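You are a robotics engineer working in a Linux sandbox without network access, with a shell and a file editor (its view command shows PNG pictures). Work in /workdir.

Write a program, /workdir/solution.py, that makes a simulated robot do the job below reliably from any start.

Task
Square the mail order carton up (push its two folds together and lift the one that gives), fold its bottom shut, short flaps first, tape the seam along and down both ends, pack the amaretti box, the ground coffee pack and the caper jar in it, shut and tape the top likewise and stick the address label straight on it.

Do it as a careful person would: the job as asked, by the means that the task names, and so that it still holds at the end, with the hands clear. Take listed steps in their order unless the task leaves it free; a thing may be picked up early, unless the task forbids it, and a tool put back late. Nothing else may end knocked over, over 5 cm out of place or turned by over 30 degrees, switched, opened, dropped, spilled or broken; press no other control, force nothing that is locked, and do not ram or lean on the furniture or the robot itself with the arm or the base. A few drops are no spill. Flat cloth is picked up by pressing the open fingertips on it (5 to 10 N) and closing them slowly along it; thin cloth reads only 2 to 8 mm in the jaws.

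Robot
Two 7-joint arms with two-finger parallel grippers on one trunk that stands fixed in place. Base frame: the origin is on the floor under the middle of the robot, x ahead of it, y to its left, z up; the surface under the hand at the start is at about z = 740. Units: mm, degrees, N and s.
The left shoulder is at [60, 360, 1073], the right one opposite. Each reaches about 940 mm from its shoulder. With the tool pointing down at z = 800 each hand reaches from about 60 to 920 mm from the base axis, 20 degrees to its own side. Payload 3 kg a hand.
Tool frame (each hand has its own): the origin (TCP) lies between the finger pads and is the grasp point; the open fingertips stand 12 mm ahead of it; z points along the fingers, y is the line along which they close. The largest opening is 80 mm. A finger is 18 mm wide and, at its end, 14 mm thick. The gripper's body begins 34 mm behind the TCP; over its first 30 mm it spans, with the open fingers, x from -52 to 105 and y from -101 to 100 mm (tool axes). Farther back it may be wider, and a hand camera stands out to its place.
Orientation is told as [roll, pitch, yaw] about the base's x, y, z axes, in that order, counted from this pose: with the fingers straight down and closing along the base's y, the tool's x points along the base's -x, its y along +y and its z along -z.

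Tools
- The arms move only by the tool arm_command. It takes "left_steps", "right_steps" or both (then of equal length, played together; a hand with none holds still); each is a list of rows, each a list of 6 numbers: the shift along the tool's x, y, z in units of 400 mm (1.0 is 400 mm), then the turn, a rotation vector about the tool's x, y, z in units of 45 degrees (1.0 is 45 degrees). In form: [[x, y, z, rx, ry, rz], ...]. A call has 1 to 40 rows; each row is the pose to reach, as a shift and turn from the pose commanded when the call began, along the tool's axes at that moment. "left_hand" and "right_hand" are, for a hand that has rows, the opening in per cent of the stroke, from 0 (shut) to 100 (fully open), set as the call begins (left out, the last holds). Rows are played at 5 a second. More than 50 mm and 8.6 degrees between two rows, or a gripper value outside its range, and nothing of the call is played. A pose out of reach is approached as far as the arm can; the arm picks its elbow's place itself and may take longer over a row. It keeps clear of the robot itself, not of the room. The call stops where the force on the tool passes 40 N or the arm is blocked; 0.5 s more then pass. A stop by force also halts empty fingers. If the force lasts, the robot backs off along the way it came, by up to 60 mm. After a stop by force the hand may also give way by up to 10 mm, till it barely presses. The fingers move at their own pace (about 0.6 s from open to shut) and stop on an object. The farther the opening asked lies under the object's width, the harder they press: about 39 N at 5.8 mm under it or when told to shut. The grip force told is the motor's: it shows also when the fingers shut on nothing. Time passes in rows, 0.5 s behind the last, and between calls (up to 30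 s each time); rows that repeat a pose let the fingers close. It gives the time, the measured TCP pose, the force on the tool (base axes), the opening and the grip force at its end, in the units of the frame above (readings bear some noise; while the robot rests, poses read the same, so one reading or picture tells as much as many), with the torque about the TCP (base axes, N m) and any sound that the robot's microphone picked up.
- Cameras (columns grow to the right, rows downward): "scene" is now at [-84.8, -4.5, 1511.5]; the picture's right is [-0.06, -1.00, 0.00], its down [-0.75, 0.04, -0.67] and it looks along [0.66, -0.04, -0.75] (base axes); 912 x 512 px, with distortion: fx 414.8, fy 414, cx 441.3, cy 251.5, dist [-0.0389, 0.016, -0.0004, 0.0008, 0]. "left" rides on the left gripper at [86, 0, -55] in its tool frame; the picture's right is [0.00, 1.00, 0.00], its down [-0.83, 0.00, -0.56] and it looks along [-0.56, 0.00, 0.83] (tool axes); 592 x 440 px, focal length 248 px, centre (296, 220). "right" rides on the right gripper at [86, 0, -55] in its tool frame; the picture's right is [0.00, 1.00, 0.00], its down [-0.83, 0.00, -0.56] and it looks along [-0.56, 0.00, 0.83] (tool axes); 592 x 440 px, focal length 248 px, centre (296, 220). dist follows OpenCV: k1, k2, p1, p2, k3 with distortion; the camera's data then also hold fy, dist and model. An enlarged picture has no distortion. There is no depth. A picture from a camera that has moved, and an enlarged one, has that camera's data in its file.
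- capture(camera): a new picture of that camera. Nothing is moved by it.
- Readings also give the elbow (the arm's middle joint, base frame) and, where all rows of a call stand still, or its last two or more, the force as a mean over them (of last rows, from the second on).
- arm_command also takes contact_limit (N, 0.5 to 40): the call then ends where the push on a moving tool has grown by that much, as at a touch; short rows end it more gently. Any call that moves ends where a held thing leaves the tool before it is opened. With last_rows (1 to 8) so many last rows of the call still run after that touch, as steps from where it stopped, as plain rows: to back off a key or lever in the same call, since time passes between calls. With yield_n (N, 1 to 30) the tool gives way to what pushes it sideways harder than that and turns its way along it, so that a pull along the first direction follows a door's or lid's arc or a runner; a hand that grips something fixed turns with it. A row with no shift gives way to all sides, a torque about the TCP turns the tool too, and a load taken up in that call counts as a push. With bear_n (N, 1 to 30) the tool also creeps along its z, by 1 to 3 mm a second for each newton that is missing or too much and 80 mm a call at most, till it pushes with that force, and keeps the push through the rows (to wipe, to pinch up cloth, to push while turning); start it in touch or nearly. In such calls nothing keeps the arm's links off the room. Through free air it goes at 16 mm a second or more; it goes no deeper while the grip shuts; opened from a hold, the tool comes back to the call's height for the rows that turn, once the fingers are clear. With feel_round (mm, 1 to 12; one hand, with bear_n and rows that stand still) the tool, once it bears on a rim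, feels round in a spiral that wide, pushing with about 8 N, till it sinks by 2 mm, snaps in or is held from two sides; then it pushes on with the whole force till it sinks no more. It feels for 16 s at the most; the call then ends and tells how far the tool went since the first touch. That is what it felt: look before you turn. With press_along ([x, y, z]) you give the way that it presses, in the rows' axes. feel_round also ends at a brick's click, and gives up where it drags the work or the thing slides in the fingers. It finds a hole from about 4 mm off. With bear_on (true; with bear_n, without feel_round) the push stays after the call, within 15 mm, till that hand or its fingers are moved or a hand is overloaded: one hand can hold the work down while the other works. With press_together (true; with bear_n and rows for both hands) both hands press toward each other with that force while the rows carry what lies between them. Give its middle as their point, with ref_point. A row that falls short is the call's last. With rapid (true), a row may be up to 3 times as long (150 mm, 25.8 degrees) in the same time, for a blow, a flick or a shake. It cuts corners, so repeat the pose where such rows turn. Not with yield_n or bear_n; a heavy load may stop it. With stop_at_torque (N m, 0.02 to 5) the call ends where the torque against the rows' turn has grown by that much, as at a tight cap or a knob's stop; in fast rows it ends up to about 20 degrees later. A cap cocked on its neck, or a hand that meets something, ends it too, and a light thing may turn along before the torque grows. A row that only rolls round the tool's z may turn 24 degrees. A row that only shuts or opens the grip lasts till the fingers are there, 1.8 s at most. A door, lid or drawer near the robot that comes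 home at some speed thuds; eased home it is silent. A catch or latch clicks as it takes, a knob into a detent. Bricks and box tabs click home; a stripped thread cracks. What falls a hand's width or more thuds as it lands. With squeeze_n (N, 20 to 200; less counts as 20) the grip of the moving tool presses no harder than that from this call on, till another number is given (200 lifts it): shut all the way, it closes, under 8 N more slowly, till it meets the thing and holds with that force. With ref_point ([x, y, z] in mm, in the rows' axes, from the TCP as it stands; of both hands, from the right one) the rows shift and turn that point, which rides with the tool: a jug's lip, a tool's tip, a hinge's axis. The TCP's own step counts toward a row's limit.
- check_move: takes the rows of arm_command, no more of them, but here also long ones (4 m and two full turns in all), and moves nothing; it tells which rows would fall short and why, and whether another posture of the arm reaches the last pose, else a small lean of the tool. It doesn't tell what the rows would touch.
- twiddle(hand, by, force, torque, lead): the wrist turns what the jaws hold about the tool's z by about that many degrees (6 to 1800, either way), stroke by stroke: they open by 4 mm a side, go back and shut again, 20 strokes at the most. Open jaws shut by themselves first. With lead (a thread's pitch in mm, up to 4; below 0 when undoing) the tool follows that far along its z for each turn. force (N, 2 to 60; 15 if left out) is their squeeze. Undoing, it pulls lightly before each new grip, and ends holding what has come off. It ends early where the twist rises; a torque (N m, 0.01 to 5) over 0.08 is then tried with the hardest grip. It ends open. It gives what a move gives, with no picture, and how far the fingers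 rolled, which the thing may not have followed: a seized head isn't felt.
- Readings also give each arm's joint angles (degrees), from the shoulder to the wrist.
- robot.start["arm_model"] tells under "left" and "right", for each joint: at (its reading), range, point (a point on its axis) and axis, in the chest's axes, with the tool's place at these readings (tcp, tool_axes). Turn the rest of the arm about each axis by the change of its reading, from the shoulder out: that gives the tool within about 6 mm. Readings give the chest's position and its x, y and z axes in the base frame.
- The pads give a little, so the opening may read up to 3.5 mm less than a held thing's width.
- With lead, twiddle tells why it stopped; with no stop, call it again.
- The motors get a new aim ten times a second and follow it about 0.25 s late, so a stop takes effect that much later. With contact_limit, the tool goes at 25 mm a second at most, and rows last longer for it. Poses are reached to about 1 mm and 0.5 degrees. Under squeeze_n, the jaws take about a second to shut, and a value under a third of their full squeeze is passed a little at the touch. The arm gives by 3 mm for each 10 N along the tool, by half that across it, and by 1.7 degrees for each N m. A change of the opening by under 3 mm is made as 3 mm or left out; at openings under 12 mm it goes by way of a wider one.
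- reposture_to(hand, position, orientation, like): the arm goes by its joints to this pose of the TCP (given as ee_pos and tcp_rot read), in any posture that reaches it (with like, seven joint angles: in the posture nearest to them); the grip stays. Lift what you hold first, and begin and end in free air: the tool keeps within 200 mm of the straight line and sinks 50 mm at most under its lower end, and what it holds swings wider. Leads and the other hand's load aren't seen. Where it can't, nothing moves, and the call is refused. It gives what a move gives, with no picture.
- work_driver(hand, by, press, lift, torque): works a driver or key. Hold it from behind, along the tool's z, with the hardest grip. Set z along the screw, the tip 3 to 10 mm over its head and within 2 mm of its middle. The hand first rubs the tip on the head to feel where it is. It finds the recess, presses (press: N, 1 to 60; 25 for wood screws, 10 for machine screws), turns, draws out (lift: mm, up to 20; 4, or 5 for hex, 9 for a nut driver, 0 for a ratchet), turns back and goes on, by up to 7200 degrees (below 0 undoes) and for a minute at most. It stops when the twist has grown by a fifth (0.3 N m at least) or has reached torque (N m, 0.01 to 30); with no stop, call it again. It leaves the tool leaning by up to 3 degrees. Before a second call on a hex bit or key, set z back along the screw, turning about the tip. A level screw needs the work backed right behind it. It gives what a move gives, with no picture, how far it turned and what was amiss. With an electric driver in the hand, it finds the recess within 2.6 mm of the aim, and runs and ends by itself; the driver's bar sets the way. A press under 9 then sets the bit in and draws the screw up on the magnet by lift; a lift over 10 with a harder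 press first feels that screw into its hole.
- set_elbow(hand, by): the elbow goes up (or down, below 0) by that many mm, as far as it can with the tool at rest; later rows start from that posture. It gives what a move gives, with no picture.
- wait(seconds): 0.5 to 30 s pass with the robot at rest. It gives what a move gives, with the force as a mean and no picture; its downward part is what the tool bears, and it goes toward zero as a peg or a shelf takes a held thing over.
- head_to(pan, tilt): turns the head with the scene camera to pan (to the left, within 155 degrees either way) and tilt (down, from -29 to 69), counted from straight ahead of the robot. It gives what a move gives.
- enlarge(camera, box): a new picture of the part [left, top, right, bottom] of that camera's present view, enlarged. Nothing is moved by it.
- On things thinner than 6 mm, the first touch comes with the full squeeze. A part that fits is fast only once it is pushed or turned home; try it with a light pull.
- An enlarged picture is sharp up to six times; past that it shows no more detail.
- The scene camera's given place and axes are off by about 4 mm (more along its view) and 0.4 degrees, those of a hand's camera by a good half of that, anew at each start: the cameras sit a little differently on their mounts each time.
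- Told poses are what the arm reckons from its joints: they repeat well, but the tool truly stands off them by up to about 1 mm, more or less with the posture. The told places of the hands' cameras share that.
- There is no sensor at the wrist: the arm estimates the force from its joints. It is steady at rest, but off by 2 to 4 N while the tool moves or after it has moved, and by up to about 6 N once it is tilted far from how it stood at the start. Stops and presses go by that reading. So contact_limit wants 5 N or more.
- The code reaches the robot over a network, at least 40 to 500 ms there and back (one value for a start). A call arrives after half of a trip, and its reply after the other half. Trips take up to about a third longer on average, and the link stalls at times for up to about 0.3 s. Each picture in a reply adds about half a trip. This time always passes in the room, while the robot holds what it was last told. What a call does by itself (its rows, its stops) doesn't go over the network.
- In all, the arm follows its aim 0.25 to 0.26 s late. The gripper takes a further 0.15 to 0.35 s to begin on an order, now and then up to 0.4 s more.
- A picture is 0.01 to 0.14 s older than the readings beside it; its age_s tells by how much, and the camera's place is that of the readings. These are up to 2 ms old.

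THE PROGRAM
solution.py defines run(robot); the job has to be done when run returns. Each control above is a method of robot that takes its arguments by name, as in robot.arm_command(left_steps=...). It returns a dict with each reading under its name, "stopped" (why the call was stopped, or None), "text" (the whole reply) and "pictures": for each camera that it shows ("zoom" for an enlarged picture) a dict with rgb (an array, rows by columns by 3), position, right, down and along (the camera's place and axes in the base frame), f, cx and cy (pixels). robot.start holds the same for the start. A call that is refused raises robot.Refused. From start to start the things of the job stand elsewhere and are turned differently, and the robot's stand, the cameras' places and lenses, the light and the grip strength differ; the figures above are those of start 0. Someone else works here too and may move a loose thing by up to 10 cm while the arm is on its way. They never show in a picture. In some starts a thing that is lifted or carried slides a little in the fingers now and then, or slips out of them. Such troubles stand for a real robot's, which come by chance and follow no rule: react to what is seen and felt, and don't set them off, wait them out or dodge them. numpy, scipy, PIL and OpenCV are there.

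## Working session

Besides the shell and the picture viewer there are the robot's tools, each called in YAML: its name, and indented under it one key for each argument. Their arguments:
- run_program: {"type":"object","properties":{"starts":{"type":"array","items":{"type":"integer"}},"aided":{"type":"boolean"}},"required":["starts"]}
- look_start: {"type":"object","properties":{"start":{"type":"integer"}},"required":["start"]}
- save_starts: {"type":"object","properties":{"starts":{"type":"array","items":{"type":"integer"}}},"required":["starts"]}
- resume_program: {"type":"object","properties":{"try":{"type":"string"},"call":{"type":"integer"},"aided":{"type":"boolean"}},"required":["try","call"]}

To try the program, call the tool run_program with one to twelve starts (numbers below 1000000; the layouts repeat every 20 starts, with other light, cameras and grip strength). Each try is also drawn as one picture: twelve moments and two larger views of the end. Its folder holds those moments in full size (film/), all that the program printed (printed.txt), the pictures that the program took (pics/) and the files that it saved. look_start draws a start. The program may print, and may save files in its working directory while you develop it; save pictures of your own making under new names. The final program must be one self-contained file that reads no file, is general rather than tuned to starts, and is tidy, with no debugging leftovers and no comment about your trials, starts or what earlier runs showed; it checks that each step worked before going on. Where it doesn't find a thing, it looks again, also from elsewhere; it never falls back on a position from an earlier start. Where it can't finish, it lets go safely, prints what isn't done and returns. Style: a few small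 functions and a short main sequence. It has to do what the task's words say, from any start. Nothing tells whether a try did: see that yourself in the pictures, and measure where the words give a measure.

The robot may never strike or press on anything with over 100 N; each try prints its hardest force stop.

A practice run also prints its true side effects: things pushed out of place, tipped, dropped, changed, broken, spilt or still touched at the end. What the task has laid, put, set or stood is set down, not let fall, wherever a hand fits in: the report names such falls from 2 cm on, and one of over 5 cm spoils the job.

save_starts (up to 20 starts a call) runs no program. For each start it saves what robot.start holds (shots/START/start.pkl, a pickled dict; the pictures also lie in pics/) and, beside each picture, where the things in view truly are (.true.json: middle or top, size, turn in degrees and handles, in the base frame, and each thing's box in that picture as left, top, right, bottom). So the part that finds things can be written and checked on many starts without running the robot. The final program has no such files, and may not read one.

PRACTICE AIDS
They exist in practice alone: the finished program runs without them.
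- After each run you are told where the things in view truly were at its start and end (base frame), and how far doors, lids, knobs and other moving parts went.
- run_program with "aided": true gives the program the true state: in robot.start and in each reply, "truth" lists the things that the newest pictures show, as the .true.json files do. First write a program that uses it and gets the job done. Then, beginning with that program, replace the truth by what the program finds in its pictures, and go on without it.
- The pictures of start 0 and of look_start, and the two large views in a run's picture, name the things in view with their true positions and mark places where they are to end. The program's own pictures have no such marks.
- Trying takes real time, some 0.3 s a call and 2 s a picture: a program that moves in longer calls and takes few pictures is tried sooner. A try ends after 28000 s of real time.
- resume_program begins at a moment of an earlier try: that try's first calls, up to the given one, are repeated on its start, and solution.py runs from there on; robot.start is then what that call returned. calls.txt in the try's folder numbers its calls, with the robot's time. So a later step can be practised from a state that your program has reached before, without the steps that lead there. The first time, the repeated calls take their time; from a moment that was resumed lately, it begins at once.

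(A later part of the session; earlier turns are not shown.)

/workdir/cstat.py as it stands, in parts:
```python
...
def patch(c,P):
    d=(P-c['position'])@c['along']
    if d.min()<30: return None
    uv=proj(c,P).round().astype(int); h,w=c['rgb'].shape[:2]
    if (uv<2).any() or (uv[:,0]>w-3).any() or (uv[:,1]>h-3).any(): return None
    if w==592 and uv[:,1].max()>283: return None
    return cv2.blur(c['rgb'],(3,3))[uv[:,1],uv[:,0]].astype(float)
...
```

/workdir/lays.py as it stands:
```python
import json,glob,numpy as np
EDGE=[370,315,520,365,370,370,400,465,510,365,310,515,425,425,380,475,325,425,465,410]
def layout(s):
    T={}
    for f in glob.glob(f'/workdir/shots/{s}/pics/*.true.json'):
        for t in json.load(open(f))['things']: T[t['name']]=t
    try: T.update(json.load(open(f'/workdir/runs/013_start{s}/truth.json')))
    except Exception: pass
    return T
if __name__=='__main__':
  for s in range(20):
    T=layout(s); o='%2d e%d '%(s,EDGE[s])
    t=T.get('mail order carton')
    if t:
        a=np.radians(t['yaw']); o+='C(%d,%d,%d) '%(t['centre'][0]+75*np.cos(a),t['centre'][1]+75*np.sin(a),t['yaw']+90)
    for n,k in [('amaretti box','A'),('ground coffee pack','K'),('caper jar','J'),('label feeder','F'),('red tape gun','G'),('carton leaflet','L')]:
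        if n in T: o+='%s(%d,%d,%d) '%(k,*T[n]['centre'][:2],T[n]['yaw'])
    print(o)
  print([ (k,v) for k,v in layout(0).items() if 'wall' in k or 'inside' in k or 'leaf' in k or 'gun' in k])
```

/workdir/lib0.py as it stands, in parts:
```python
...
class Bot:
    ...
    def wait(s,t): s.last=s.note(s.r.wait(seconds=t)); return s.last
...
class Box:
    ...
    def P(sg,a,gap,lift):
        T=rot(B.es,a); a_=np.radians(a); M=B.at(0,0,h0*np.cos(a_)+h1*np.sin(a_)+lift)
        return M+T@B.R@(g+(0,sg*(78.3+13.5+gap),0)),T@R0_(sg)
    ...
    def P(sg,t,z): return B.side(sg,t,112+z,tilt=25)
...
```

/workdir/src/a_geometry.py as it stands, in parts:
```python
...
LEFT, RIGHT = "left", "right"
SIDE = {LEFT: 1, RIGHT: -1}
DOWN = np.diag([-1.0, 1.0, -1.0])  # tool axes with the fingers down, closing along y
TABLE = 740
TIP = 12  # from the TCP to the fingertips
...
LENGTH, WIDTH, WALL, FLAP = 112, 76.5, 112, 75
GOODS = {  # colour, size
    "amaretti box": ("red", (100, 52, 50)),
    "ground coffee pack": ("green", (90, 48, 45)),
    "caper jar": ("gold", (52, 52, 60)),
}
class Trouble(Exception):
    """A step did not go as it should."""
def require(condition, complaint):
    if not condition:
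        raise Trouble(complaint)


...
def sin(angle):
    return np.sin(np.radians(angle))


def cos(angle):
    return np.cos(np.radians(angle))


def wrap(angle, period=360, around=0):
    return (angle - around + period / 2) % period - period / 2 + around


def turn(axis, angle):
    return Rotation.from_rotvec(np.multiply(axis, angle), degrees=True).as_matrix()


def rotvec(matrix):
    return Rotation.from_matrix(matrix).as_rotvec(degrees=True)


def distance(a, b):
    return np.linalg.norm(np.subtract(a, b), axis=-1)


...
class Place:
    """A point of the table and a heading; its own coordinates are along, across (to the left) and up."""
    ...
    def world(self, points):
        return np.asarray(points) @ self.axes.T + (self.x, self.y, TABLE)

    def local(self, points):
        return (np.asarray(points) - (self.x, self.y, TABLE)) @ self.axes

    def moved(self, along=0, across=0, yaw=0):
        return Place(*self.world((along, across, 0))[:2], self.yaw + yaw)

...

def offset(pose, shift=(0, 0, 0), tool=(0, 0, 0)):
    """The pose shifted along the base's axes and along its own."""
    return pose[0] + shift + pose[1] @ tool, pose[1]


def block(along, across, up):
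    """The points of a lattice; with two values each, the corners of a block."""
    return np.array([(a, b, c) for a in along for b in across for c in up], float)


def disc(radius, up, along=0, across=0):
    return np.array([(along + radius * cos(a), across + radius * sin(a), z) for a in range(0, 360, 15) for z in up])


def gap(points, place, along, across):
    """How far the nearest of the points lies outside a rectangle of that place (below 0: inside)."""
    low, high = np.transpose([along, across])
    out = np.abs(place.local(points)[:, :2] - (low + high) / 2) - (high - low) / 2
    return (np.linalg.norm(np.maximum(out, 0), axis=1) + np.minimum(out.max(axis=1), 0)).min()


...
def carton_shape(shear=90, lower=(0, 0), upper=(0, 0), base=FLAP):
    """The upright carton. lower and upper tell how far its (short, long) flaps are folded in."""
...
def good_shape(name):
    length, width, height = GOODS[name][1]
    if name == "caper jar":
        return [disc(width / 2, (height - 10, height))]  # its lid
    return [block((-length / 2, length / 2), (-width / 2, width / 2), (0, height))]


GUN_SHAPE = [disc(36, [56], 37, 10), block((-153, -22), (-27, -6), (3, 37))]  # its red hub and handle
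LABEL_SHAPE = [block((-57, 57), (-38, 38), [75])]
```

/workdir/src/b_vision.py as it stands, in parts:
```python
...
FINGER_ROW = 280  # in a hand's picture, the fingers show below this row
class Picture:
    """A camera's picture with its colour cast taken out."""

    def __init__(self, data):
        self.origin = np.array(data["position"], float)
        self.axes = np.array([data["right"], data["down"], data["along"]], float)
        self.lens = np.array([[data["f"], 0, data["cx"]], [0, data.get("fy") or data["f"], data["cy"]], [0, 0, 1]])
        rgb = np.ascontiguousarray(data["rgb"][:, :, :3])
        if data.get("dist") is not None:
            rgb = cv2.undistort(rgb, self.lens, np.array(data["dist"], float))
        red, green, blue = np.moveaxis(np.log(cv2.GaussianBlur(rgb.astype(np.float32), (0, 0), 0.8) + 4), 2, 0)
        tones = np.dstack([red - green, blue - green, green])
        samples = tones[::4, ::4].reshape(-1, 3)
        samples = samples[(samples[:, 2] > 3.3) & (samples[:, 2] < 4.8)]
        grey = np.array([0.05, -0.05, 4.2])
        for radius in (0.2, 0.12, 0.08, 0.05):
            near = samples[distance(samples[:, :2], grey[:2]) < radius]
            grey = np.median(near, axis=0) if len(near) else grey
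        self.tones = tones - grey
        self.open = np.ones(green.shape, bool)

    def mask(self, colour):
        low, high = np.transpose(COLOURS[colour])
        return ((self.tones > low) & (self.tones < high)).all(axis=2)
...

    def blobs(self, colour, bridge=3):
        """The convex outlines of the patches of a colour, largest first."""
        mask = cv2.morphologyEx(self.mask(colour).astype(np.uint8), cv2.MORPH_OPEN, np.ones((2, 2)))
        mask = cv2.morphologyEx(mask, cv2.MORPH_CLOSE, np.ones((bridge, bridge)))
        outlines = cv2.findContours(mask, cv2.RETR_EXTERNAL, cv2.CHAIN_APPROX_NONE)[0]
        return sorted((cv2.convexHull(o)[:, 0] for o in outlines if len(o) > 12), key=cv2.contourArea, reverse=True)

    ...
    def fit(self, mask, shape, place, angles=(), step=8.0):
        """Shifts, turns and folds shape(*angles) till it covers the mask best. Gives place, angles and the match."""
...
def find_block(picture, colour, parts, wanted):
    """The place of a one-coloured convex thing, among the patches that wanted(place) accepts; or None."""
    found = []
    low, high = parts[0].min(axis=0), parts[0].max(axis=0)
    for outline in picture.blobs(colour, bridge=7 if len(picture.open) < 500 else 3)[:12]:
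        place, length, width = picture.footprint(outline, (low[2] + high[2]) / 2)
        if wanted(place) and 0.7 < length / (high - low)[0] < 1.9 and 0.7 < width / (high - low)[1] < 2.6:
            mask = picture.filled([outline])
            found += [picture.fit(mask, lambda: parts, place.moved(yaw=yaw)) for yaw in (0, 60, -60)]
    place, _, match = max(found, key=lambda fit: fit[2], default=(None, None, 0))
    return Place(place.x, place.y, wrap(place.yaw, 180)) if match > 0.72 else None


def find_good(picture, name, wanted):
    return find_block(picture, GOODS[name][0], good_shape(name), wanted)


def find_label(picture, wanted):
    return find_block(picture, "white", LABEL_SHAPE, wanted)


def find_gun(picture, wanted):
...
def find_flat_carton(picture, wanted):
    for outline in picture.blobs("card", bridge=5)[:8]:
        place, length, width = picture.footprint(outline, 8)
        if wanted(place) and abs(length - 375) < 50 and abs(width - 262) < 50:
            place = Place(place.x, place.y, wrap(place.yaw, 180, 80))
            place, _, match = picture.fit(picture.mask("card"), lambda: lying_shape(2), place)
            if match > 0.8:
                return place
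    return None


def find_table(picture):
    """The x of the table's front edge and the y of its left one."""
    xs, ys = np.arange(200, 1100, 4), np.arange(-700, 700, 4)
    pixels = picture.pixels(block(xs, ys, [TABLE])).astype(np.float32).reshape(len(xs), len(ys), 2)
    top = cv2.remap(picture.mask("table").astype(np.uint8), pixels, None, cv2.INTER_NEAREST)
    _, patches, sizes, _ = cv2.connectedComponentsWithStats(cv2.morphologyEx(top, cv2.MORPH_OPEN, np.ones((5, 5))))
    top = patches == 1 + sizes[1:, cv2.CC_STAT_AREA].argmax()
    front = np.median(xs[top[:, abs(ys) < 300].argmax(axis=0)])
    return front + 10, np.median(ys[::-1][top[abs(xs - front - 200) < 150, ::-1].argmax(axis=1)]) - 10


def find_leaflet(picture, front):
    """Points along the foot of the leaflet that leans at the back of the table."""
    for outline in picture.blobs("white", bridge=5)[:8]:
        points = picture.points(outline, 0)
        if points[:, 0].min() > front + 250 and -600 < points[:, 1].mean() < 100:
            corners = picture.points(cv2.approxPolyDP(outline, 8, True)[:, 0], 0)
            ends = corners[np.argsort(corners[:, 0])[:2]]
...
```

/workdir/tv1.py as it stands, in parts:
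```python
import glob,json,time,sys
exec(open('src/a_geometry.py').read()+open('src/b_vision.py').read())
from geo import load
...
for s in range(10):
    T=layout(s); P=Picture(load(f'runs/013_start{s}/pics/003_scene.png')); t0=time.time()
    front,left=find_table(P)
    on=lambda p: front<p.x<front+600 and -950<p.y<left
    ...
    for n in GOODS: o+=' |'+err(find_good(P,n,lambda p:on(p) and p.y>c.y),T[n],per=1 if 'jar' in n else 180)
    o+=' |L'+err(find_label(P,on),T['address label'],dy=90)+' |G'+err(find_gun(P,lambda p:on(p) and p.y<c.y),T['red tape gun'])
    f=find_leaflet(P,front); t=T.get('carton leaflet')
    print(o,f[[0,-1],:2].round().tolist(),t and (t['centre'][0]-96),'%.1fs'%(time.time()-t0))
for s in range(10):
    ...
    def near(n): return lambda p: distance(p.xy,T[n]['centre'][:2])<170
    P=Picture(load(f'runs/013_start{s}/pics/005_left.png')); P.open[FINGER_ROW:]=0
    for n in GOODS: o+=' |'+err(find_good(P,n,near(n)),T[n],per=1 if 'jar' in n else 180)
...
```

```bash
cd /workdir && python3 - <<'E'
import re
a=open('src/a_geometry.py').read()
a=a.replace("return [disc(width / 2, (height - 10, height))]  # its lid","return [disc(19.5, (height - 9, height))]  # its lid")
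a=a.replace("GUN_SHAPE = [disc(36, [56], 37, 10), block((-153, -22), (-27, -6), (3, 37))]","GUN_SHAPE = [disc(35, [56], 36.5, 10), block((-153, -22), (-27.5, -7.5), (9, 37))]")
a=a.replace('''def offset(pose, shift=(0, 0, 0), tool=(0, 0, 0)):''','''def between(a, b, count):
    return [Place(*values) for values in np.linspace((a.x, a.y, a.yaw), (b.x, b.y, b.yaw), count)]


def offset(pose, shift=(0, 0, 0), tool=(0, 0, 0)):''')
a=a.replace('''def gap(points, place, along, across):''','''def patch(along, across):
    """Points spread over a rectangle."""
    return block(*(np.linspace(a, b, int((b - a) / 12) + 2) for a, b in (along, across)), [0])


def gap(points, place, along, across):''')
open('src/a_geometry.py','w').write(a)
b=open('src/b_vision.py').read()
b=b[:b.index('def find_table')]+'''def find_table(picture):
    """The x of the table's front edge, the y of its left one, and points along the foot of the leaflet behind."""
    xs, ys = np.arange(200, 1200, 4), np.arange(-700, 700, 4)
    pixels = picture.pixels(block(xs, ys, [TABLE])).astype(np.float32).reshape(len(xs), len(ys), 2)

    def plan(colour):
        mask = cv2.remap(picture.mask(colour).astype(np.uint8), pixels, None, cv2.INTER_NEAREST)
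        return cv2.morphologyEx(mask, cv2.MORPH_OPEN, np.ones((5, 5)))

    _, patches, sizes, _ = cv2.connectedComponentsWithStats(plan("table"))
    top = patches == 1 + sizes[1:, cv2.CC_STAT_AREA].argmax()
    front = np.median(xs[top[:, abs(ys) < 300].argmax(axis=0)]) + 10
    left = np.median(ys[::-1][top[abs(xs - front - 200) < 150, ::-1].argmax(axis=1)]) - 10
    paper = plan("white") * (xs > front + 340)[:, None]
    paper[-1] = 1
    return front, left, np.c_[xs[paper.argmax(axis=0)], ys, np.full(len(ys), TABLE)][(ys < 0)][::4]
'''
b=b.replace('''    for outline in picture.blobs(colour, bridge=7 if len(picture.open) < 500 else 3)[:12]:''','''    for outline in picture.blobs(colour)[:12]:''')
b=b.replace('''    def blobs(self, colour, bridge=3):
        """The convex outlines of the patches of a colour, largest first."""
        mask = cv2.morphologyEx(self.mask(colour).astype(np.uint8), cv2.MORPH_OPEN, np.ones((2, 2)))
        mask = cv2.morphologyEx(mask, cv2.MORPH_CLOSE, np.ones((bridge, bridge)))
''','''    def blobs(self, colour):
        """The convex outlines of the patches of a colour, largest first. Pale print counts with a patch."""
        mask = self.mask(colour).astype(np.uint8)
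        if colour in ("red", "green"):
            reach = np.ones((self.print_size,) * 2)
            mask |= cv2.dilate(cv2.medianBlur(mask, 3), reach) & (self.tones[:, :, 2] > 0.6) & ~self.mask("card")
            mask = cv2.morphologyEx(mask, cv2.MORPH_CLOSE, reach)
        mask = cv2.medianBlur(mask, 3)
''')
b=b.replace('''        self.open = np.ones(green.shape, bool)
''','''        self.open = np.ones(green.shape, bool)
        self.open[FINGER_ROW:] = not on_hand
        self.print_size = 7 if on_hand else 3
''').replace('def __init__(self, data):','def __init__(self, data, on_hand):').replace('picture.blobs("card", bridge=5)','picture.blobs("card")')
open('src/b_vision.py','w').write(b)
t=open('tv1.py').read()
t=t.replace("003_scene.png'))","003_scene.png'),False)").replace("png')); P.open[FINGER_ROW:]=0","png'),True)").replace('front,left=find_table(P)','front,left,f=find_table(P)').replace("f=find_leaflet(P,front); ","").replace("f[[0,-1],:2].round().tolist()","f[f[:,0].argmin(),:2]")
open('tv1.py','w').write(t)
E
python3 tv1.py
cat > src/c_motion.py <<'E'


# ---------------------------------------------------------------- motion

HOME = {LEFT: (np.array([450, 420, 1100]), DOWN), RIGHT: (np.array([450, -560, 1100]), DOWN)}
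MID_YAW = {LEFT: -92, RIGHT: 55}  # the middle of each wrist's range


def coordinates(hand, pose):
    """A pose as position, lean and yaw; going straight between these keeps the wrist in its range."""
    position, axes = pose
    hinge = np.cross(-Z, axes[:, 2])
    lean = hinge / max(np.linalg.norm(hinge), 1e-9) * np.degrees(np.arccos(np.clip(-axes[2, 2], -1, 1)))
    return np.r_[position, lean, wrap(rotvec(turn(lean, -1) @ axes @ DOWN)[2], 360, MID_YAW[hand])]


class Robot:
    """The robot's controls, in terms of tool poses (position, axes) in the base frame."""

    def __init__(self, controls):
        self.controls, self.state = controls, controls.start
        self.aim = {hand: self.pose(hand) for hand in SIDE}

    def read(self, hand, reading):
        return np.array(self.state[f"{hand}_{reading}"], float)

    def pose(self, hand):
        turned = Rotation.from_euler("xyz", self.read(hand, "tcp_rot"), degrees=True).as_matrix()
        return self.read(hand, "ee_pos"), turned @ DOWN

    def force(self, hand):
        self.state = self.controls.wait(seconds=0.5)
        return self.read(hand, "ft_force")

    def picture(self, camera):
        return Picture(self.controls.capture(camera=camera)["pictures"][camera], camera in SIDE)

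    def play(self, paths, step=45, grip=None, **options):
        """Takes the hands through their poses together, in rows of that step. Tells if a touch ended it."""
        legs = np.array([[coordinates(hand, pose) for pose in (self.aim[hand], *path)] for hand, path in paths.items()])
        rows = []
        for start, end in zip(legs.swapaxes(0, 1), legs.swapaxes(0, 1)[1:]):
            swing = distance(start[:, 3:6], end[:, 3:6]) + abs(start[:, 6] - end[:, 6])
            count = max(distance(start[:, :3], end[:, :3]).max() / step, swing.max() / np.clip(step / 2, 3, 8), 0.5)
            rows += list(np.linspace(start, end, int(np.ceil(count)) + 1)[1:])
        if grip is not None:
            options.update({hand + "_hand": min(grip / 0.8, 100) for hand in paths})
        for first in range(0, len(rows), 40):
            for index, hand in enumerate(paths):
                position, axes = self.aim[hand]
                poses = [(row[index, :3], turn(row[index, 3:6], 1) @ turn(Z, row[index, 6]) @ DOWN)
                         for row in rows[first:first + 40]]
                options[hand + "_steps"] = [np.r_[(p - position) @ axes / 400, rotvec(axes.T @ a) / 45].tolist()
                                            for p, a in poses]
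                self.aim[hand] = poses[-1]
            self.state = self.controls.arm_command(**options)
            short = max(self.settle(hand) for hand in paths)
            if self.state["stopped"]:
                require("contact_limit" in options, f"the arm was stopped: {self.state['stopped']}")
                return True
            require(short < 15 or "bear_n" in options, "a pose is out of reach")
        return False

    def settle(self, hand):
        """Takes the reached pose for the aim where the arm fell short of it, and tells by how much."""
        position, axes = self.pose(hand)
        shift, swing = distance(position, self.aim[hand][0]), np.linalg.norm(rotvec(axes.T @ self.aim[hand][1]))
        force, torque = (np.linalg.norm(self.read(hand, "ft_" + load)) for load in ("force", "torque"))
        if self.state["stopped"] or shift > 2.5 + 0.35 * force or swing > 2 + 2 * torque:
            self.aim[hand] = position, axes
            return shift + swing
        return 0

    def move(self, hand, *poses, **options):
        return self.play({hand: poses}, **options)

    def shift(self, hand, by, **options):
        return self.move(hand, offset(self.aim[hand], by), **options)

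    def both(self, pose_of, *waypoints, **options):
        return self.play({hand: [pose_of(hand, *point) for point in waypoints] for hand in SIDE}, **options)

    def grip(self, opening, *hands, **options):
        """Sets the opening and tells the narrowest one reached."""
        self.play({hand: [self.aim[hand]] * 8 for hand in hands}, grip=opening, **options)
        return min(self.read(hand, "opening") for hand in hands)

    def rest(self, *hands):
        """Lifts the hands and takes them aside."""
        lifted = {hand: offset(self.aim[hand], max(0, 1060 - self.aim[hand][0][2]) * Z) for hand in hands}
        self.play({hand: [lifted[hand], HOME[hand]] for hand in hands})


def from_side(place, hand, along, out, up, lean):
    """The pose with the fingertips that far out on the hand's own side, spread lengthwise, leaning in from there."""
    side = SIDE[hand]
    return offset(place.pose(along, side * out, up, yaw=-90 * side, roll=-lean * side), tool=-TIP * Z)
E
cat > src/d_plan.py <<'E'


# ---------------------------------------------------------------- where things are, and where to work

LEFT_SHOULDER = np.array([60, 360])
LEFT_REACH = 775
CARRY = 230  # the TCP's height over the table with goods in the hand


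@dataclass
class Bench:
    """What is known of the table and the things on it."""
    front: float
    left: float
    leaflet: np.ndarray
    carton: Place
    gun: Place
    label: Place
    goods: dict
    spot: Place = None  # where the carton is closed

    def feeder_points(self):
        return self.label.world(np.r_[patch((-42, 85), (-60, 60)), patch((-57, -42), (-38, 38))])

    def gun_points(self):
        parts = disc(54, [0], 36, 10), patch((-153, -22), (-28, -6)), patch((90, 153), (-62, -15))
        return self.gun.world(np.concatenate(parts))

    def low_points(self, without):
        """The feeder and the other goods."""
        others = [good_points(name, place) for name, place in self.goods.items() if name != without]
        return np.concatenate([self.feeder_points(), *others])


def good_points(name, place):
    length, width, _ = GOODS[name][1]
    if name == "caper jar":
        return place.world(disc(width / 2, [0]))
    return place.world(patch((-length / 2, length / 2), (-width / 2, width / 2)))


def spare_reach(place, along, across):
    return LEFT_REACH - distance(place.world((along, across, 0))[:2], LEFT_SHOULDER)


def search(finder, what, robot, hand, near, up):
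    """Finds a thing with a hand's camera: from over where it should be, then from round about."""
    for along, across in ((0, 0), (-90, 0), (0, 110), (0, -110), (60, 0)):
        view = near.moved(along, across)
        if hand == RIGHT or spare_reach(view, 0, 0) > -10:
            robot.move(hand, view.pose(0, 0, up))
            if (found := finder(robot.picture(hand))) is not None:
                return found
    raise Trouble(f"the {what} is not to be seen")


def within(place, radius):
    return lambda other: distance(other.xy, place.xy) < radius


def sight_flat_carton(robot, near):
    def finder(picture):
        return find_flat_carton(picture, within(near, 200))
    return search(finder, "flat carton", robot, RIGHT, Place(near.x + 20, near.y), 370)


def survey(robot):
    """Looks the table over with the head's camera, whose aim is checked by a hand's."""
    for pan, tilt in ((-10, 48), (-20, 42), (5, 42)):
        robot.rest(LEFT, RIGHT)
        robot.controls.head_to(pan=pan, tilt=tilt)
        picture = robot.picture("scene")
        front, left, _ = find_table(picture)

        def on_table(place):
            return front < place.x < front + 620 and -1000 < place.y < left

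        rough = find_flat_carton(picture, on_table)
        if rough is None:
            continue
        carton = sight_flat_carton(robot, rough)
        rays = [place.world(8 * Z) - picture.origin for place in (rough, carton)]
        error = np.cross(*rays) / np.prod(np.linalg.norm(rays, axis=1))
        picture.axes = picture.axes @ Rotation.from_rotvec(error).as_matrix().T
        goods = {name: find_good(picture, name, lambda place: on_table(place) and place.y > carton.y) for name in GOODS}
        gun = find_gun(picture, lambda place: on_table(place) and place.y < carton.y)
        label = find_label(picture, on_table)
        if None not in (gun, label, *goods.values()):
            return Bench(*find_table(picture), carton, gun, label, goods)
    raise Trouble("not all the things of the job are to be seen")


def choose_spot(bench):
    """A place for the carton with room round it, that both arms and the tape gun can work."""
    feeder, gun = bench.feeder_points(), bench.gun_points()

    def merit(spot):
        room = min(spare_reach(spot, 53, 15), spare_reach(spot, 0, -43),
                   distance(spot.xy, (330, -155)) - 205,  # the right elbow's room when taping the near end
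                   spot.x - bench.front - 90,
                   gap(bench.leaflet, spot, (-165, 165), (-120, 120)),
                   gap(feeder, spot, (-115, 115), (-215, 215)), gap(feeder, spot, (0, 190), (-40, 40)),
                   gap(gun, spot, (-100, 100), (-190, 190)))
        return min(room, 12) - 0.01 * spot.y

    return max((Place(x, y) for x in range(480, 660, 5) for y in range(-260, -40, 5)), key=merit)


def opening_zones(start, flat):
    """The rectangles that the flat carton slides through, and that the hands need at its folds."""
    slide = [(place, (-188, 188), (-134, 134)) for place in between(start, flat, 5)[1:]]
    hands = [(flat, sorted((side * 185, side * out)), (-half, half))
             for side in (1, -1) for out, half in ((245, 103), (322, 15))]
    return slide + hands


def choose_flat_place(bench):
    """Where the flat carton has room to be opened and stood up."""
    start = bench.carton
    fixed = np.concatenate([bench.feeder_points(), bench.gun_points(), bench.leaflet])

    def merit(flat):
        room = min(spare_reach(flat, 205, 0), spare_reach(flat, 0, 0) + 60, flat.x - bench.front - 85, flat.x - 520)
        if room > -30:
            room = min(room, *(gap(fixed, *zone) for zone in opening_zones(start, flat)))
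        return min(room, 15) - 0.01 * distance(flat.xy, (570, -215)) - 0.1 * abs(flat.yaw - 90)

    places = (Place(x, y, yaw) for x in range(500, 680, 15) for y in range(-330, -60, 15) for yaw in range(60, 111, 10))
    best = max(places, key=merit)
    return start if merit(start) > merit(best) - 3 else best


def grasp_room(bench, name, grasp, boxed):
    """The room for the left hand at this grasp; boxed: with the open carton at its spot."""
    half = GOODS[name][1][1] / 2 + 33
    room = gap(bench.low_points(name), grasp, (-9, 9), (-half, half))
    if boxed:
        carton = bench.spot.world(patch((-118, 118), (-143, 143)))
        room = min(room, gap(carton, grasp, (-20, 20), (-101, 101)), gap(carton, grasp, (-110, 54), (-16, 16)))
    return room


def choose_grasp(bench, name, boxed):
    """The best place for the left hand over one of the goods, and the room it has."""
    place = bench.goods[name]
    if name == "caper jar":
        grasps = [Place(place.x, place.y, yaw) for yaw in range(-180, 31, 15)]
    else:
        shifts = [0] if boxed else range(-36, 37, 6)
        yaws = [yaw for yaw in place.yaw + np.array([-360, -180, 0]) if -200 < yaw < 45]
        grasps = [Place(*place.moved(shift).xy, yaw) for shift in shifts for yaw in yaws]
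    best = max(grasps, key=lambda grasp: min(grasp_room(bench, name, grasp, boxed), 15)
               - 0.15 * distance(grasp.xy, place.xy) - 0.01 * abs(grasp.yaw + 45))
    return best, grasp_room(bench, name, best, boxed)


def choose_parking(bench, name, zones):
    """A free place for one of the goods, out of these zones."""
    others = bench.low_points(name)

    def merit(place):
        own = good_points(name, place)
        room = min(spare_reach(place, 0, 0) - 40, place.x - bench.front - 75, bench.left - place.y - 75,
                   grasp_room(bench, name, place, True), gap(others, place, (-70, 70), (-70, 70)),
                   gap(bench.leaflet, place, (-130, 130), (-130, 130)), *(gap(own, *zone) for zone in zones))
        return min(room, 25) - 0.02 * distance(place.xy, bench.goods[name].xy)

    return max((Place(x, y, yaw) for x in range(400, 800, 30) for y in range(40, 420, 30) for yaw in (0, -90)), key=merit)
E
cat > src/e_steps.py <<'E'


# ---------------------------------------------------------------- the goods

def sight_good(robot, bench, name):
    def finder(picture):
        return find_good(picture, name, within(bench.goods[name], 260))
    bench.goods[name] = search(finder, name, robot, LEFT, Place(*bench.goods[name].xy, -20), CARRY + 20)


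def pick_good(robot, bench, name, boxed):
    """Takes one of the goods by its top with the left hand. Gives the grasp and the TCP's height in it."""
    _, width, height = GOODS[name][1]
    up = height + TIP - (12 if name == "caper jar" else 8)
    sight_good(robot, bench, name)
    grasp, _ = choose_grasp(bench, name, boxed)
    robot.move(LEFT, grasp.pose(0, 0, CARRY), grasp.pose(0, 0, up + 75), grip=width + 16)
    seen = find_good(robot.picture(LEFT), name, within(bench.goods[name], 20))
    require(seen is not None, f"the {name} has been moved")
    bench.goods[name] = seen
    grasp, _ = choose_grasp(bench, name, boxed)
    robot.move(LEFT, grasp.pose(0, 0, up + 42))
    require(not robot.move(LEFT, grasp.pose(0, 0, up), step=5, contact_limit=10), f"something is in the way of the {name}")
    require(abs(robot.grip(0, LEFT, squeeze_n=20) - width) < 18, f"the fingers missed the {name}")
    robot.move(LEFT, grasp.pose(0, 0, up + 30), step=10)
    return grasp, up


def let_go_of_good(robot):
    robot.grip(robot.read(LEFT, "opening") + 9, LEFT)
    robot.shift(LEFT, 60 * Z, step=12)


def park_good(robot, bench, name, zones):
    grasp, up = pick_good(robot, bench, name, boxed=False)
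    place = choose_parking(bench, name, zones)
    there = place.moved(-grasp.local(bench.goods[name].world(0 * Z))[0])
    robot.move(LEFT, grasp.pose(0, 0, up + 90), there.pose(0, 0, up + 90), there.pose(0, 0, up + 15), step=30)
    robot.move(LEFT, there.pose(0, 0, up), step=4, contact_limit=8)
    bench.goods[name] = Place(place.x, place.y, wrap(place.yaw, 180))
    let_go_of_good(robot)
    robot.move(LEFT, there.pose(0, 0, CARRY))


def make_room(robot, bench):
    """Puts aside those goods that the carton would meet, then slides the flat carton to where it can be opened."""
    bench.spot = choose_spot(bench)
    flat = choose_flat_place(bench)
    zones = opening_zones(bench.carton, flat) + [(bench.carton, (-188, 188), (-134, 134))]
    zones += [(place, (-190, 190), (-125, 125)) for place in between(flat, bench.spot.moved(yaw=90), 4)]

    def in_the_way(name):
        points = good_points(name, bench.goods[name])
        return min(gap(points, *zone) for zone in zones) < 6 or choose_grasp(bench, name, True)[1] < 6

    robot.rest(RIGHT)
    unmoved = list(GOODS)
    while waiting := list(filter(in_the_way, unmoved)):
        name = max(waiting, key=lambda name: choose_grasp(bench, name, False)[1])
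        park_good(robot, bench, name, zones)
        unmoved.remove(name)
    robot.rest(LEFT)
    for _ in range(3):
        bench.carton = sight_flat_carton(robot, bench.carton)
        if distance(bench.carton.xy, flat.xy) < 10 and abs(bench.carton.yaw - flat.yaw) < 5:
            return
        slide_flat_carton(robot, bench.carton, flat)
        bench.carton = flat
    raise Trouble("the flat carton won't slide")


# ---------------------------------------------------------------- setting the carton up

def slide_flat_carton(robot, start, end):
    robot.move(RIGHT, start.pose(-20, 0, 150), start.pose(-20, 0, 40), grip=70)
    robot.move(RIGHT, start.pose(-20, 0, 10), step=3, contact_limit=6)
    up = robot.aim[RIGHT][0][2] - TABLE
    robot.move(RIGHT, *[start.pose(-20, 0, up)] * 4, end.pose(-20, 0, up), step=8, bear_n=10)
    robot.shift(RIGHT, 80 * Z, step=20)


def sight_carton(robot, bench, shape, angles, top):
    """Fits shape(*angles) from over the carton, whose top is that high. Keeps its place and gives the angles."""
    def finder(picture):
        place, fitted, match = picture.fit(picture.mask("card"), shape, bench.carton, angles, step=16)
        return (place, fitted) if match > 0.8 else None
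    bench.carton, angles = search(finder, "carton", robot, RIGHT, Place(bench.carton.x - 20, bench.carton.y), top + 210)
    return angles


def open_carton(robot, bench):
    """Pushes the two folds together and lifts the right one, till the creases keep the carton ajar."""
    bench.carton = sight_flat_carton(robot, bench.carton)
    frame = bench.carton.moved(yaw=-90)

    def at_fold(hand, out, up):
        return from_side(frame, hand, 0, out, up, 10)

    def lifted(hand, angle):
        if hand == LEFT:
            return from_side(frame, hand, 0, 192, 3.7, np.interp(angle, (35, 50), (10, 24)))
        return at_fold(hand, 192 - 152 * (cos(2) - cos(angle)), 3.7 + 152 * (sin(angle) - sin(2)))

    robot.both(at_fold, (204, 300), (204, 75), grip=60)
    robot.both(at_fold, (204, 20), step=12)
    robot.both(at_fold, (204, 3.7), (192, 3.7), step=3)
    robot.both(lifted, *[(angle,) for angle in range(4, 83, 3)], step=10)
    robot.shift(RIGHT, frame.axes @ (0, -12, 12), step=4)
    robot.shift(RIGHT, frame.axes @ (0, -80, 30), step=8)
    robot.shift(LEFT, frame.axes @ (0, 20, 100), step=20)
    robot.rest(LEFT)
    bench.carton = bench.carton.moved(11)
    shear, = sight_carton(robot, bench, lying_shape, [30], 150)
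    require(shear > 18, "the carton fell flat again")


def stand_carton_up(robot, bench):
    """Lifts the carton by its upper bottom flap and stands it at the spot, bottom up."""
    shear, = sight_carton(robot, bench, lying_shape, [30], 150)
    lying, standing = bench.carton, bench.spot.moved(yaw=90)
    up = 2 * WIDTH * sin(shear) + 6
    robot.rest(RIGHT)

    def pinch(place, across, up, lean):
        return place.pose(-5, across, up, yaw=180, roll=-lean)

    robot.move(LEFT, pinch(lying, 60, 280, 0), pinch(lying, 171, up + 54, 55), grip=48)
    robot.move(LEFT, pinch(lying, 159, up + 9, 55), pinch(lying, 117, up, 55), step=12)
    require(robot.grip(0, LEFT, squeeze_n=200) > 1, "the fingers missed the flap")
    back = -WIDTH * sin(shear)
    robot.move(LEFT, pinch(lying, 111, up + 74, 45), pinch(lying, 0, 268, 0), pinch(standing, back, 268, 0), step=12)
    robot.move(LEFT, pinch(standing, back, 249, 0), step=4)
    robot.grip(30, LEFT)
    robot.shift(LEFT, 60 * Z, step=15)
    robot.rest(LEFT)
    bench.carton = standing


def square_carton(robot, bench):
    """Shears the carton past square by its short flaps and back, so that it stays square."""
    start, = sight_carton(robot, bench, carton_shape, [28], 262)
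    first = bench.carton
    inset = 15 * cos(start)  # towards the blunt corners, where a finger has room

    def pinch(hand, shear, up, aside=0):
        place = Place(first.x, first.y, first.yaw - (shear - start) / 7)
        flap = place.moved(SIDE[hand] * (LENGTH - 1), 0, shear + 180)
        return flap.pose(SIDE[hand] * inset, SIDE[hand] * aside, up)

    robot.both(pinch, (start, 320, 3), grip=24)
    robot.both(pinch, (start, 285, 3), step=20)
    require(not robot.both(pinch, (start, 243, 3), step=5, contact_limit=8), "a finger met the edge of a flap")
    robot.both(pinch, (start, 243), grip=0)
    require(robot.grip(0, LEFT, RIGHT, squeeze_n=200) > 1, "the fingers missed a short flap")
    robot.both(pinch, *[(shear, 255) for shear in (*np.linspace(start, 140, 20), *np.linspace(135, 90, 9))], step=10)
    robot.both(pinch, (90, 245), step=4)
    robot.grip(30, LEFT, RIGHT)
    robot.both(pinch, (90, 320), step=20)
    robot.rest(LEFT)
    bench.carton = first.moved(yaw=(start - 90) / 7)


def turn_carton_to_spot(robot, bench):
    """Takes the carton by its near long flap and sets it on the spot, its seam pointing at the robot."""
    shear, = sight_carton(robot, bench, carton_shape, [90], 262)
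    require(abs(shear - 90) < 6, "the carton is not square")
    robot.rest(RIGHT)

    def pinch(place, up):
        return place.pose(0, WIDTH, up, yaw=180)

    robot.move(LEFT, pinch(bench.carton, 320), grip=30)
    robot.move(LEFT, pinch(bench.carton, 245), step=10)
    require(robot.grip(0, LEFT) > 1, "the fingers missed the long flap")
    robot.move(LEFT, pinch(bench.carton, 263), pinch(bench.spot, 263), step=8)
    robot.move(LEFT, pinch(bench.spot, 247), step=4)
    robot.grip(30, LEFT)
    robot.shift(LEFT, 60 * Z, step=15)
    robot.rest(LEFT)
    bench.carton = bench.spot


# ---------------------------------------------------------------- flaps

def fold_short_flaps(robot, box, rim, deep):
    """Each hand's inner finger strokes one short flap in; deep: far enough for it to stay below level."""
    def stroke(hand, end, up, out=3):
        return from_side(box, hand, -SIDE[hand] * (end + 54), out, rim - 4 + up, 18)

    robot.both(stroke, (135, 130, 120), (135, 110), grip=80)
    robot.both(stroke, (130, 42), step=20)
    inside = [(68, -3), (72, -28), (80, -37), (92, -37)] if deep else [(64, -12)]
    robot.both(stroke, (90, 46), (70, 31), (62, 10), *inside, step=6)
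    robot.both(stroke, *[(70, -33), (66, -18)] * deep, (64, 30), step=8)
    robot.both(stroke, (90, 110), (90, 130, 150), step=25)


def on_long_flap(box, hand, rim, fold):
    """The pose that holds that side's long flap folded in so far, pushing from outside."""
    radius, clear = np.clip(56 - fold / 4, 45, 56), 2 + 9 * abs(cos(40 + fold))
    out, up = WIDTH - radius * sin(fold) + clear * cos(fold), radius * cos(fold) + clear * sin(fold)
    return from_side(box, hand, 0, out, rim + up, 40)


def release_long_flaps(robot, box, rim):
    robot.both(lambda hand, fold: on_long_flap(box, hand, rim, fold), *[(fold,) for fold in range(80, 19, -10)], step=12)
    robot.both(lambda hand: from_side(box, hand, 0, 130, rim + 120, 40), (), step=20)


def fold_bottom(robot, bench):
    rim = FLAP + WALL
    sight_carton(robot, bench, carton_shape, [90], 262)
    fold_short_flaps(robot, bench.carton, rim, deep=True)
    robot.rest(LEFT)
    sight_carton(robot, bench, lambda: carton_shape(upper=(100, 0)), [], 262)
    box = bench.carton
    robot.both(lambda hand, out, up: from_side(box, hand, 0, out, rim + up, 40), (140, 130), grip=80)
    robot.both(lambda hand, out, up: from_side(box, hand, 0, out, rim + up, 40), (100, 58), step=25)
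    robot.both(lambda hand, fold: on_long_flap(box, hand, rim, fold), *[(fold,) for fold in range(0, 93, 4)], step=6)
    release_long_flaps(robot, box, rim)
    robot.rest(LEFT)


def splay_top(robot, bench):
    """Creases the long top flaps outward, so that a hand can reach into the carton."""
    sight_carton(robot, bench, lambda: carton_shape(lower=(90, 90), base=2), [], 190)
    box = bench.carton

    def inside(hand, out, up):
        return from_side(box, hand, 0, out, WALL + up, 25)

    def arc(angle):
        clear = 2 + 9 * abs(cos(angle - 25))
        return WIDTH + 58 * sin(angle) - clear * cos(angle), 58 * cos(angle) + clear * sin(angle)

    robot.both(inside, (170, 150), grip=40)
    robot.both(inside, (130, 130), (52, 100), step=25)
    robot.both(inside, (52, 58), *map(arc, range(0, 106, 5)), step=7)
    robot.both(inside, *map(arc, range(100, 39, -10)), (120, 130), step=15)
    robot.rest(LEFT)


def fold_top(robot, bench):
    """The left hand's body keeps the short flaps down till the first long flap covers them."""
    sight_carton(robot, bench, lambda fold: carton_shape(lower=(90, 90), upper=(0, fold), base=2), [-55], 190)
    box = bench.carton
    fold_short_flaps(robot, box, WALL, deep=False)

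    def push(hand, *folds):
        robot.move(hand, *[on_long_flap(box, hand, WALL, fold) for fold in folds], step=6)

    def get_under(hand):
        robot.move(hand, from_side(box, hand, 0, 190, 220, 40), from_side(box, hand, 0, 175, 130, 40), step=20, grip=80)

    robot.move(LEFT, box.pose(0, 35, 220, yaw=-90), grip=0)
    robot.move(LEFT, box.pose(0, 35, 130, yaw=-90), step=15)
    robot.move(LEFT, box.pose(0, 35, 74, yaw=-90), step=4)
    get_under(RIGHT)
    push(RIGHT, *range(-70, 41, 5))
    robot.move(LEFT, box.pose(0, 45, 100, yaw=-90), box.pose(0, 55, 220, yaw=-90), step=10)
    push(RIGHT, *range(45, 96, 5))
    get_under(LEFT)
    push(LEFT, *range(-70, 96, 5))
    release_long_flaps(robot, box, WALL)
    robot.rest(LEFT)


# ---------------------------------------------------------------- tape

GUN_GRIP = (-40, -16, 29)  # where the handle is held, in the lying gun's coordinates
ROLLER = np.array([181, 34])  # from there to the roller's axis: towards the nose, and away from the roll


def fetch_gun(robot, bench):
    def finder(picture):
        return find_gun(picture, within(bench.gun, 300))
    bench.gun = search(finder, "tape gun", robot, RIGHT, bench.gun.moved(-40), 280)
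    grasp = bench.gun.pose(*GUN_GRIP)
    robot.move(RIGHT, offset(grasp, 45 * Z), grip=52)
    robot.move(RIGHT, grasp, step=8)
    require(abs(robot.grip(0, RIGHT, squeeze_n=200) - 22) < 4, "the fingers missed the tape gun's handle")
    robot.shift(RIGHT, 60 * Z, step=10)
    robot.shift(RIGHT, 200 * Z)


def return_gun(robot, bench):
    grasp = bench.gun.pose(*GUN_GRIP)
    robot.move(RIGHT, offset(grasp, 250 * Z), offset(grasp, 30 * Z))
    robot.move(RIGHT, grasp, step=4, contact_limit=10)
    robot.grip(52, RIGHT)
    robot.shift(RIGHT, 60 * Z, step=15)
    robot.rest(RIGHT)


def hold_long_flaps(robot, box, rim):
    """The left hand straddles the seam and wipes both long flaps down."""
    robot.move(LEFT, box.pose(-70, 0, rim + 130), box.pose(-70, 0, rim + 85), grip=80)
    robot.move(LEFT, box.pose(-70, 0, rim + 56), step=6)
    for fold in range(50, 91, 10):
        out, up = WIDTH - 60 * sin(fold) + 2 * cos(fold), 60 * cos(fold) + 2 * sin(fold) + TIP - 3 * (fold == 90)
        robot.move(LEFT, box.pose(-70, 0, rim + up), step=4, grip=2 * out)


def run_tape(robot, box, rim):
    """Rolls tape up the far end, along the seam and down the near end, and cuts it."""
    longer = 0

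    def gun(along, up, tilt, across=0):
        roller = box.pose(along, across, rim + 2 + up, yaw=-90, roll=90, pitch=-tilt)
        return offset(roller, tool=(ROLLER[0] + longer, ROLLER[1], 0))

    def roll(*waypoints, step=5):
        robot.move(RIGHT, *[gun(*point) for point in waypoints], step=step)

    roll((100, 90, 30, -250), (150, 10, 10, -150), (150, -20, 0, -60), (145, -45, 0), step=45)
    roll((128, -45, 0))
    roll((118.5, -45, 0), step=2)
    roll((118.5, 0, 0), (118, 7, 3), (114, 13, 6), (108, 17, 10), step=4)
    free = robot.force(RIGHT)[2]
    for longer in np.arange(-1.5, -15, -1.5):
        roll((108, 17, 10))
        if robot.force(RIGHT)[2] - free > 8:
            break
    else:
        raise Trouble("the roller does not meet the carton")
    longer += 7
    roll((70, 10, 10))
    robot.shift(LEFT, 30 * Z, step=5)
    robot.shift(LEFT, box.axes @ (0, 170, 60), step=25, grip=80)
    roll((-80, 10, 15))
    robot.move(LEFT, from_side(box, LEFT, 30, 82, rim + 53, 40))
    robot.move(LEFT, from_side(box, LEFT, 30, 52, rim + 18, 40), step=10)
    robot.move(LEFT, from_side(box, LEFT, 30, 52, rim + 1, 40), step=2)
    roll((-110, 10, 12), (-116, 8, 12), (-120, 3, 12), (-120, -3, 12), (-118, -9, 15),
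         (-118, -13, 25), (-117.5, -18, 35), (-117, -25, 44), (-117, -50, 44), step=4)
    roll((-117.5, -50, 36), (-120, -50, 30), (-122.5, -50, 24), step=4)
    robot.shift(RIGHT, box.axes @ (-20, 0, 0), step=4)
    robot.shift(RIGHT, (-10, -70, 20), step=10)
    robot.shift(LEFT, (0, 20, 30), step=8)
    robot.shift(RIGHT, (0, -150, 60))
    robot.rest(LEFT)


def tape_seam(robot, bench, base):
    """Tapes the upper end shut; the carton's walls begin that high over the table."""
    lower = (0, 0) if base == FLAP else (90, 90)
    sight_carton(robot, bench, lambda: carton_shape(lower=lower, upper=(90, 40), base=base), [], base + WALL + 60)
    rim = WALL + (FLAP if base == FLAP else 0)
    robot.rest(RIGHT)
    hold_long_flaps(robot, bench.carton, rim)
    fetch_gun(robot, bench)
    run_tape(robot, bench.carton, rim)
    return_gun(robot, bench)


def tape_bottom(robot, bench):
    tape_seam(robot, bench, FLAP)


def tape_top(robot, bench):
    tape_seam(robot, bench, 2)


# ---------------------------------------------------------------- turning over and packing

def quarter_turn(robot, box, grasp, heights, axes):
    """Squeezes the carton between the hands at grasp (along, up, from its middle) and tips it away from the robot."""
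    def squeeze(hand, angle, clear, lift):
        tipped = box.axes @ turn(Y, angle)
        middle = box.world((0, 0, heights[0] * cos(angle) + heights[1] * sin(angle) + lift))
        return middle + tipped @ (grasp[0], SIDE[hand] * (91.8 + clear), grasp[1]), tipped @ axes[hand]

    robot.both(squeeze, (0, 40, 30), grip=40)
    robot.both(squeeze, (0, 8, 0), step=20)
    robot.both(squeeze, (0, -4, 0), (0, -4, 12), step=3)
    robot.both(squeeze, *[(angle, -4, 12) for angle in range(5, 91, 5)], step=20)
    robot.both(squeeze, (90, -4, 1), (90, 10, 1), step=3)
    robot.both(squeeze, (90, 40, 30), step=25)


def turn_over(robot, bench):
    sight_carton(robot, bench, lambda: carton_shape(upper=(90, 90)), [], 190)
    box, origin = bench.carton, Place(0, 0)
    robot.both(lambda hand: from_side(box, hand, -68, 170, 290, 40), ())
    quarter_turn(robot, box, (-68, 75), (94.7, 114), {hand: from_side(origin, hand, 0, 0, 0, 82)[1] for hand in SIDE})
    axes = {hand: turn(Y, -90) @ from_side(origin, hand, 0, 0, 0, 78)[1] @ turn(Z, 180) for hand in SIDE}
    quarter_turn(robot, box, (-15.5, 68), (114, 94.7), axes)
    robot.both(lambda hand: (box.world((30, SIDE[hand] * 170, 230)), robot.aim[hand][1]), ())
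    robot.both(lambda hand: box.pose(0, SIDE[hand] * 230, 300), ())
    robot.rest(LEFT)


PACKING = {  # where each goes (along, across, the hand's yaw), the TCP's height there, and where it is lowered
    "amaretti box": ((-57, 15, -180), 77, -40),
    "ground coffee pack": ((60, 15, 0), 77, 52),
    "caper jar": ((3, -41, -90), 69, 3),
}


def pack_good(robot, bench, name):
    (along, across, yaw), low, entry = PACKING[name]
    box = bench.carton
    grasp, _ = pick_good(robot, bench, name, boxed=True)
    robot.move(LEFT, grasp.pose(0, 0, CARRY), box.pose(entry, across + 150, CARRY, yaw), box.pose(entry, across, CARRY, yaw))
    robot.picture(LEFT)
    robot.move(LEFT, box.pose(entry, across, 165, yaw), step=20)
    robot.move(LEFT, box.pose(entry, across, 110, yaw), box.pose(along, across, 95, yaw), box.pose(along, across, low, yaw), step=6)
    let_go_of_good(robot)
    robot.move(LEFT, box.pose(entry, across, CARRY, yaw), box.pose(entry, across + 200, CARRY + 20, -45))
    del bench.goods[name]


def pack_goods(robot, bench):
    for name in list(bench.goods):
        sight_carton(robot, bench, lambda fold: carton_shape(lower=(90, 90), upper=(0, fold), base=2), [-55], 190)
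        robot.rest(RIGHT)
        pack_good(robot, bench, name)
    robot.rest(LEFT)


# ---------------------------------------------------------------- the label

def closed_shape():
    return [block((-114, 114), (-78, 78), (0, WALL + 2))]


def clear_the_feeder(robot, bench):
    """Pushes the carton to the right as far as the hand needs to get at the label."""
    box = bench.carton
    for shift in range(0, 200, 10):
        points = box.moved(0, -shift).world(patch((-114, 114), (-78, 78)))
        if min(gap(points, bench.label, (-235, -57), (-50, 50)), gap(points, bench.label, (-150, -57), (-115, 0))) > 10:
            break
    if shift:
        robot.move(LEFT, from_side(box, LEFT, 0, 110, 200, 25), grip=80)
        robot.move(LEFT, from_side(box, LEFT, 0, 100, 90, 25), step=20)
        robot.move(LEFT, from_side(box, LEFT, 0, 87 - shift, 90, 25), from_side(box, LEFT, 0, 105 - shift, 95, 25), step=8)
        robot.rest(LEFT)
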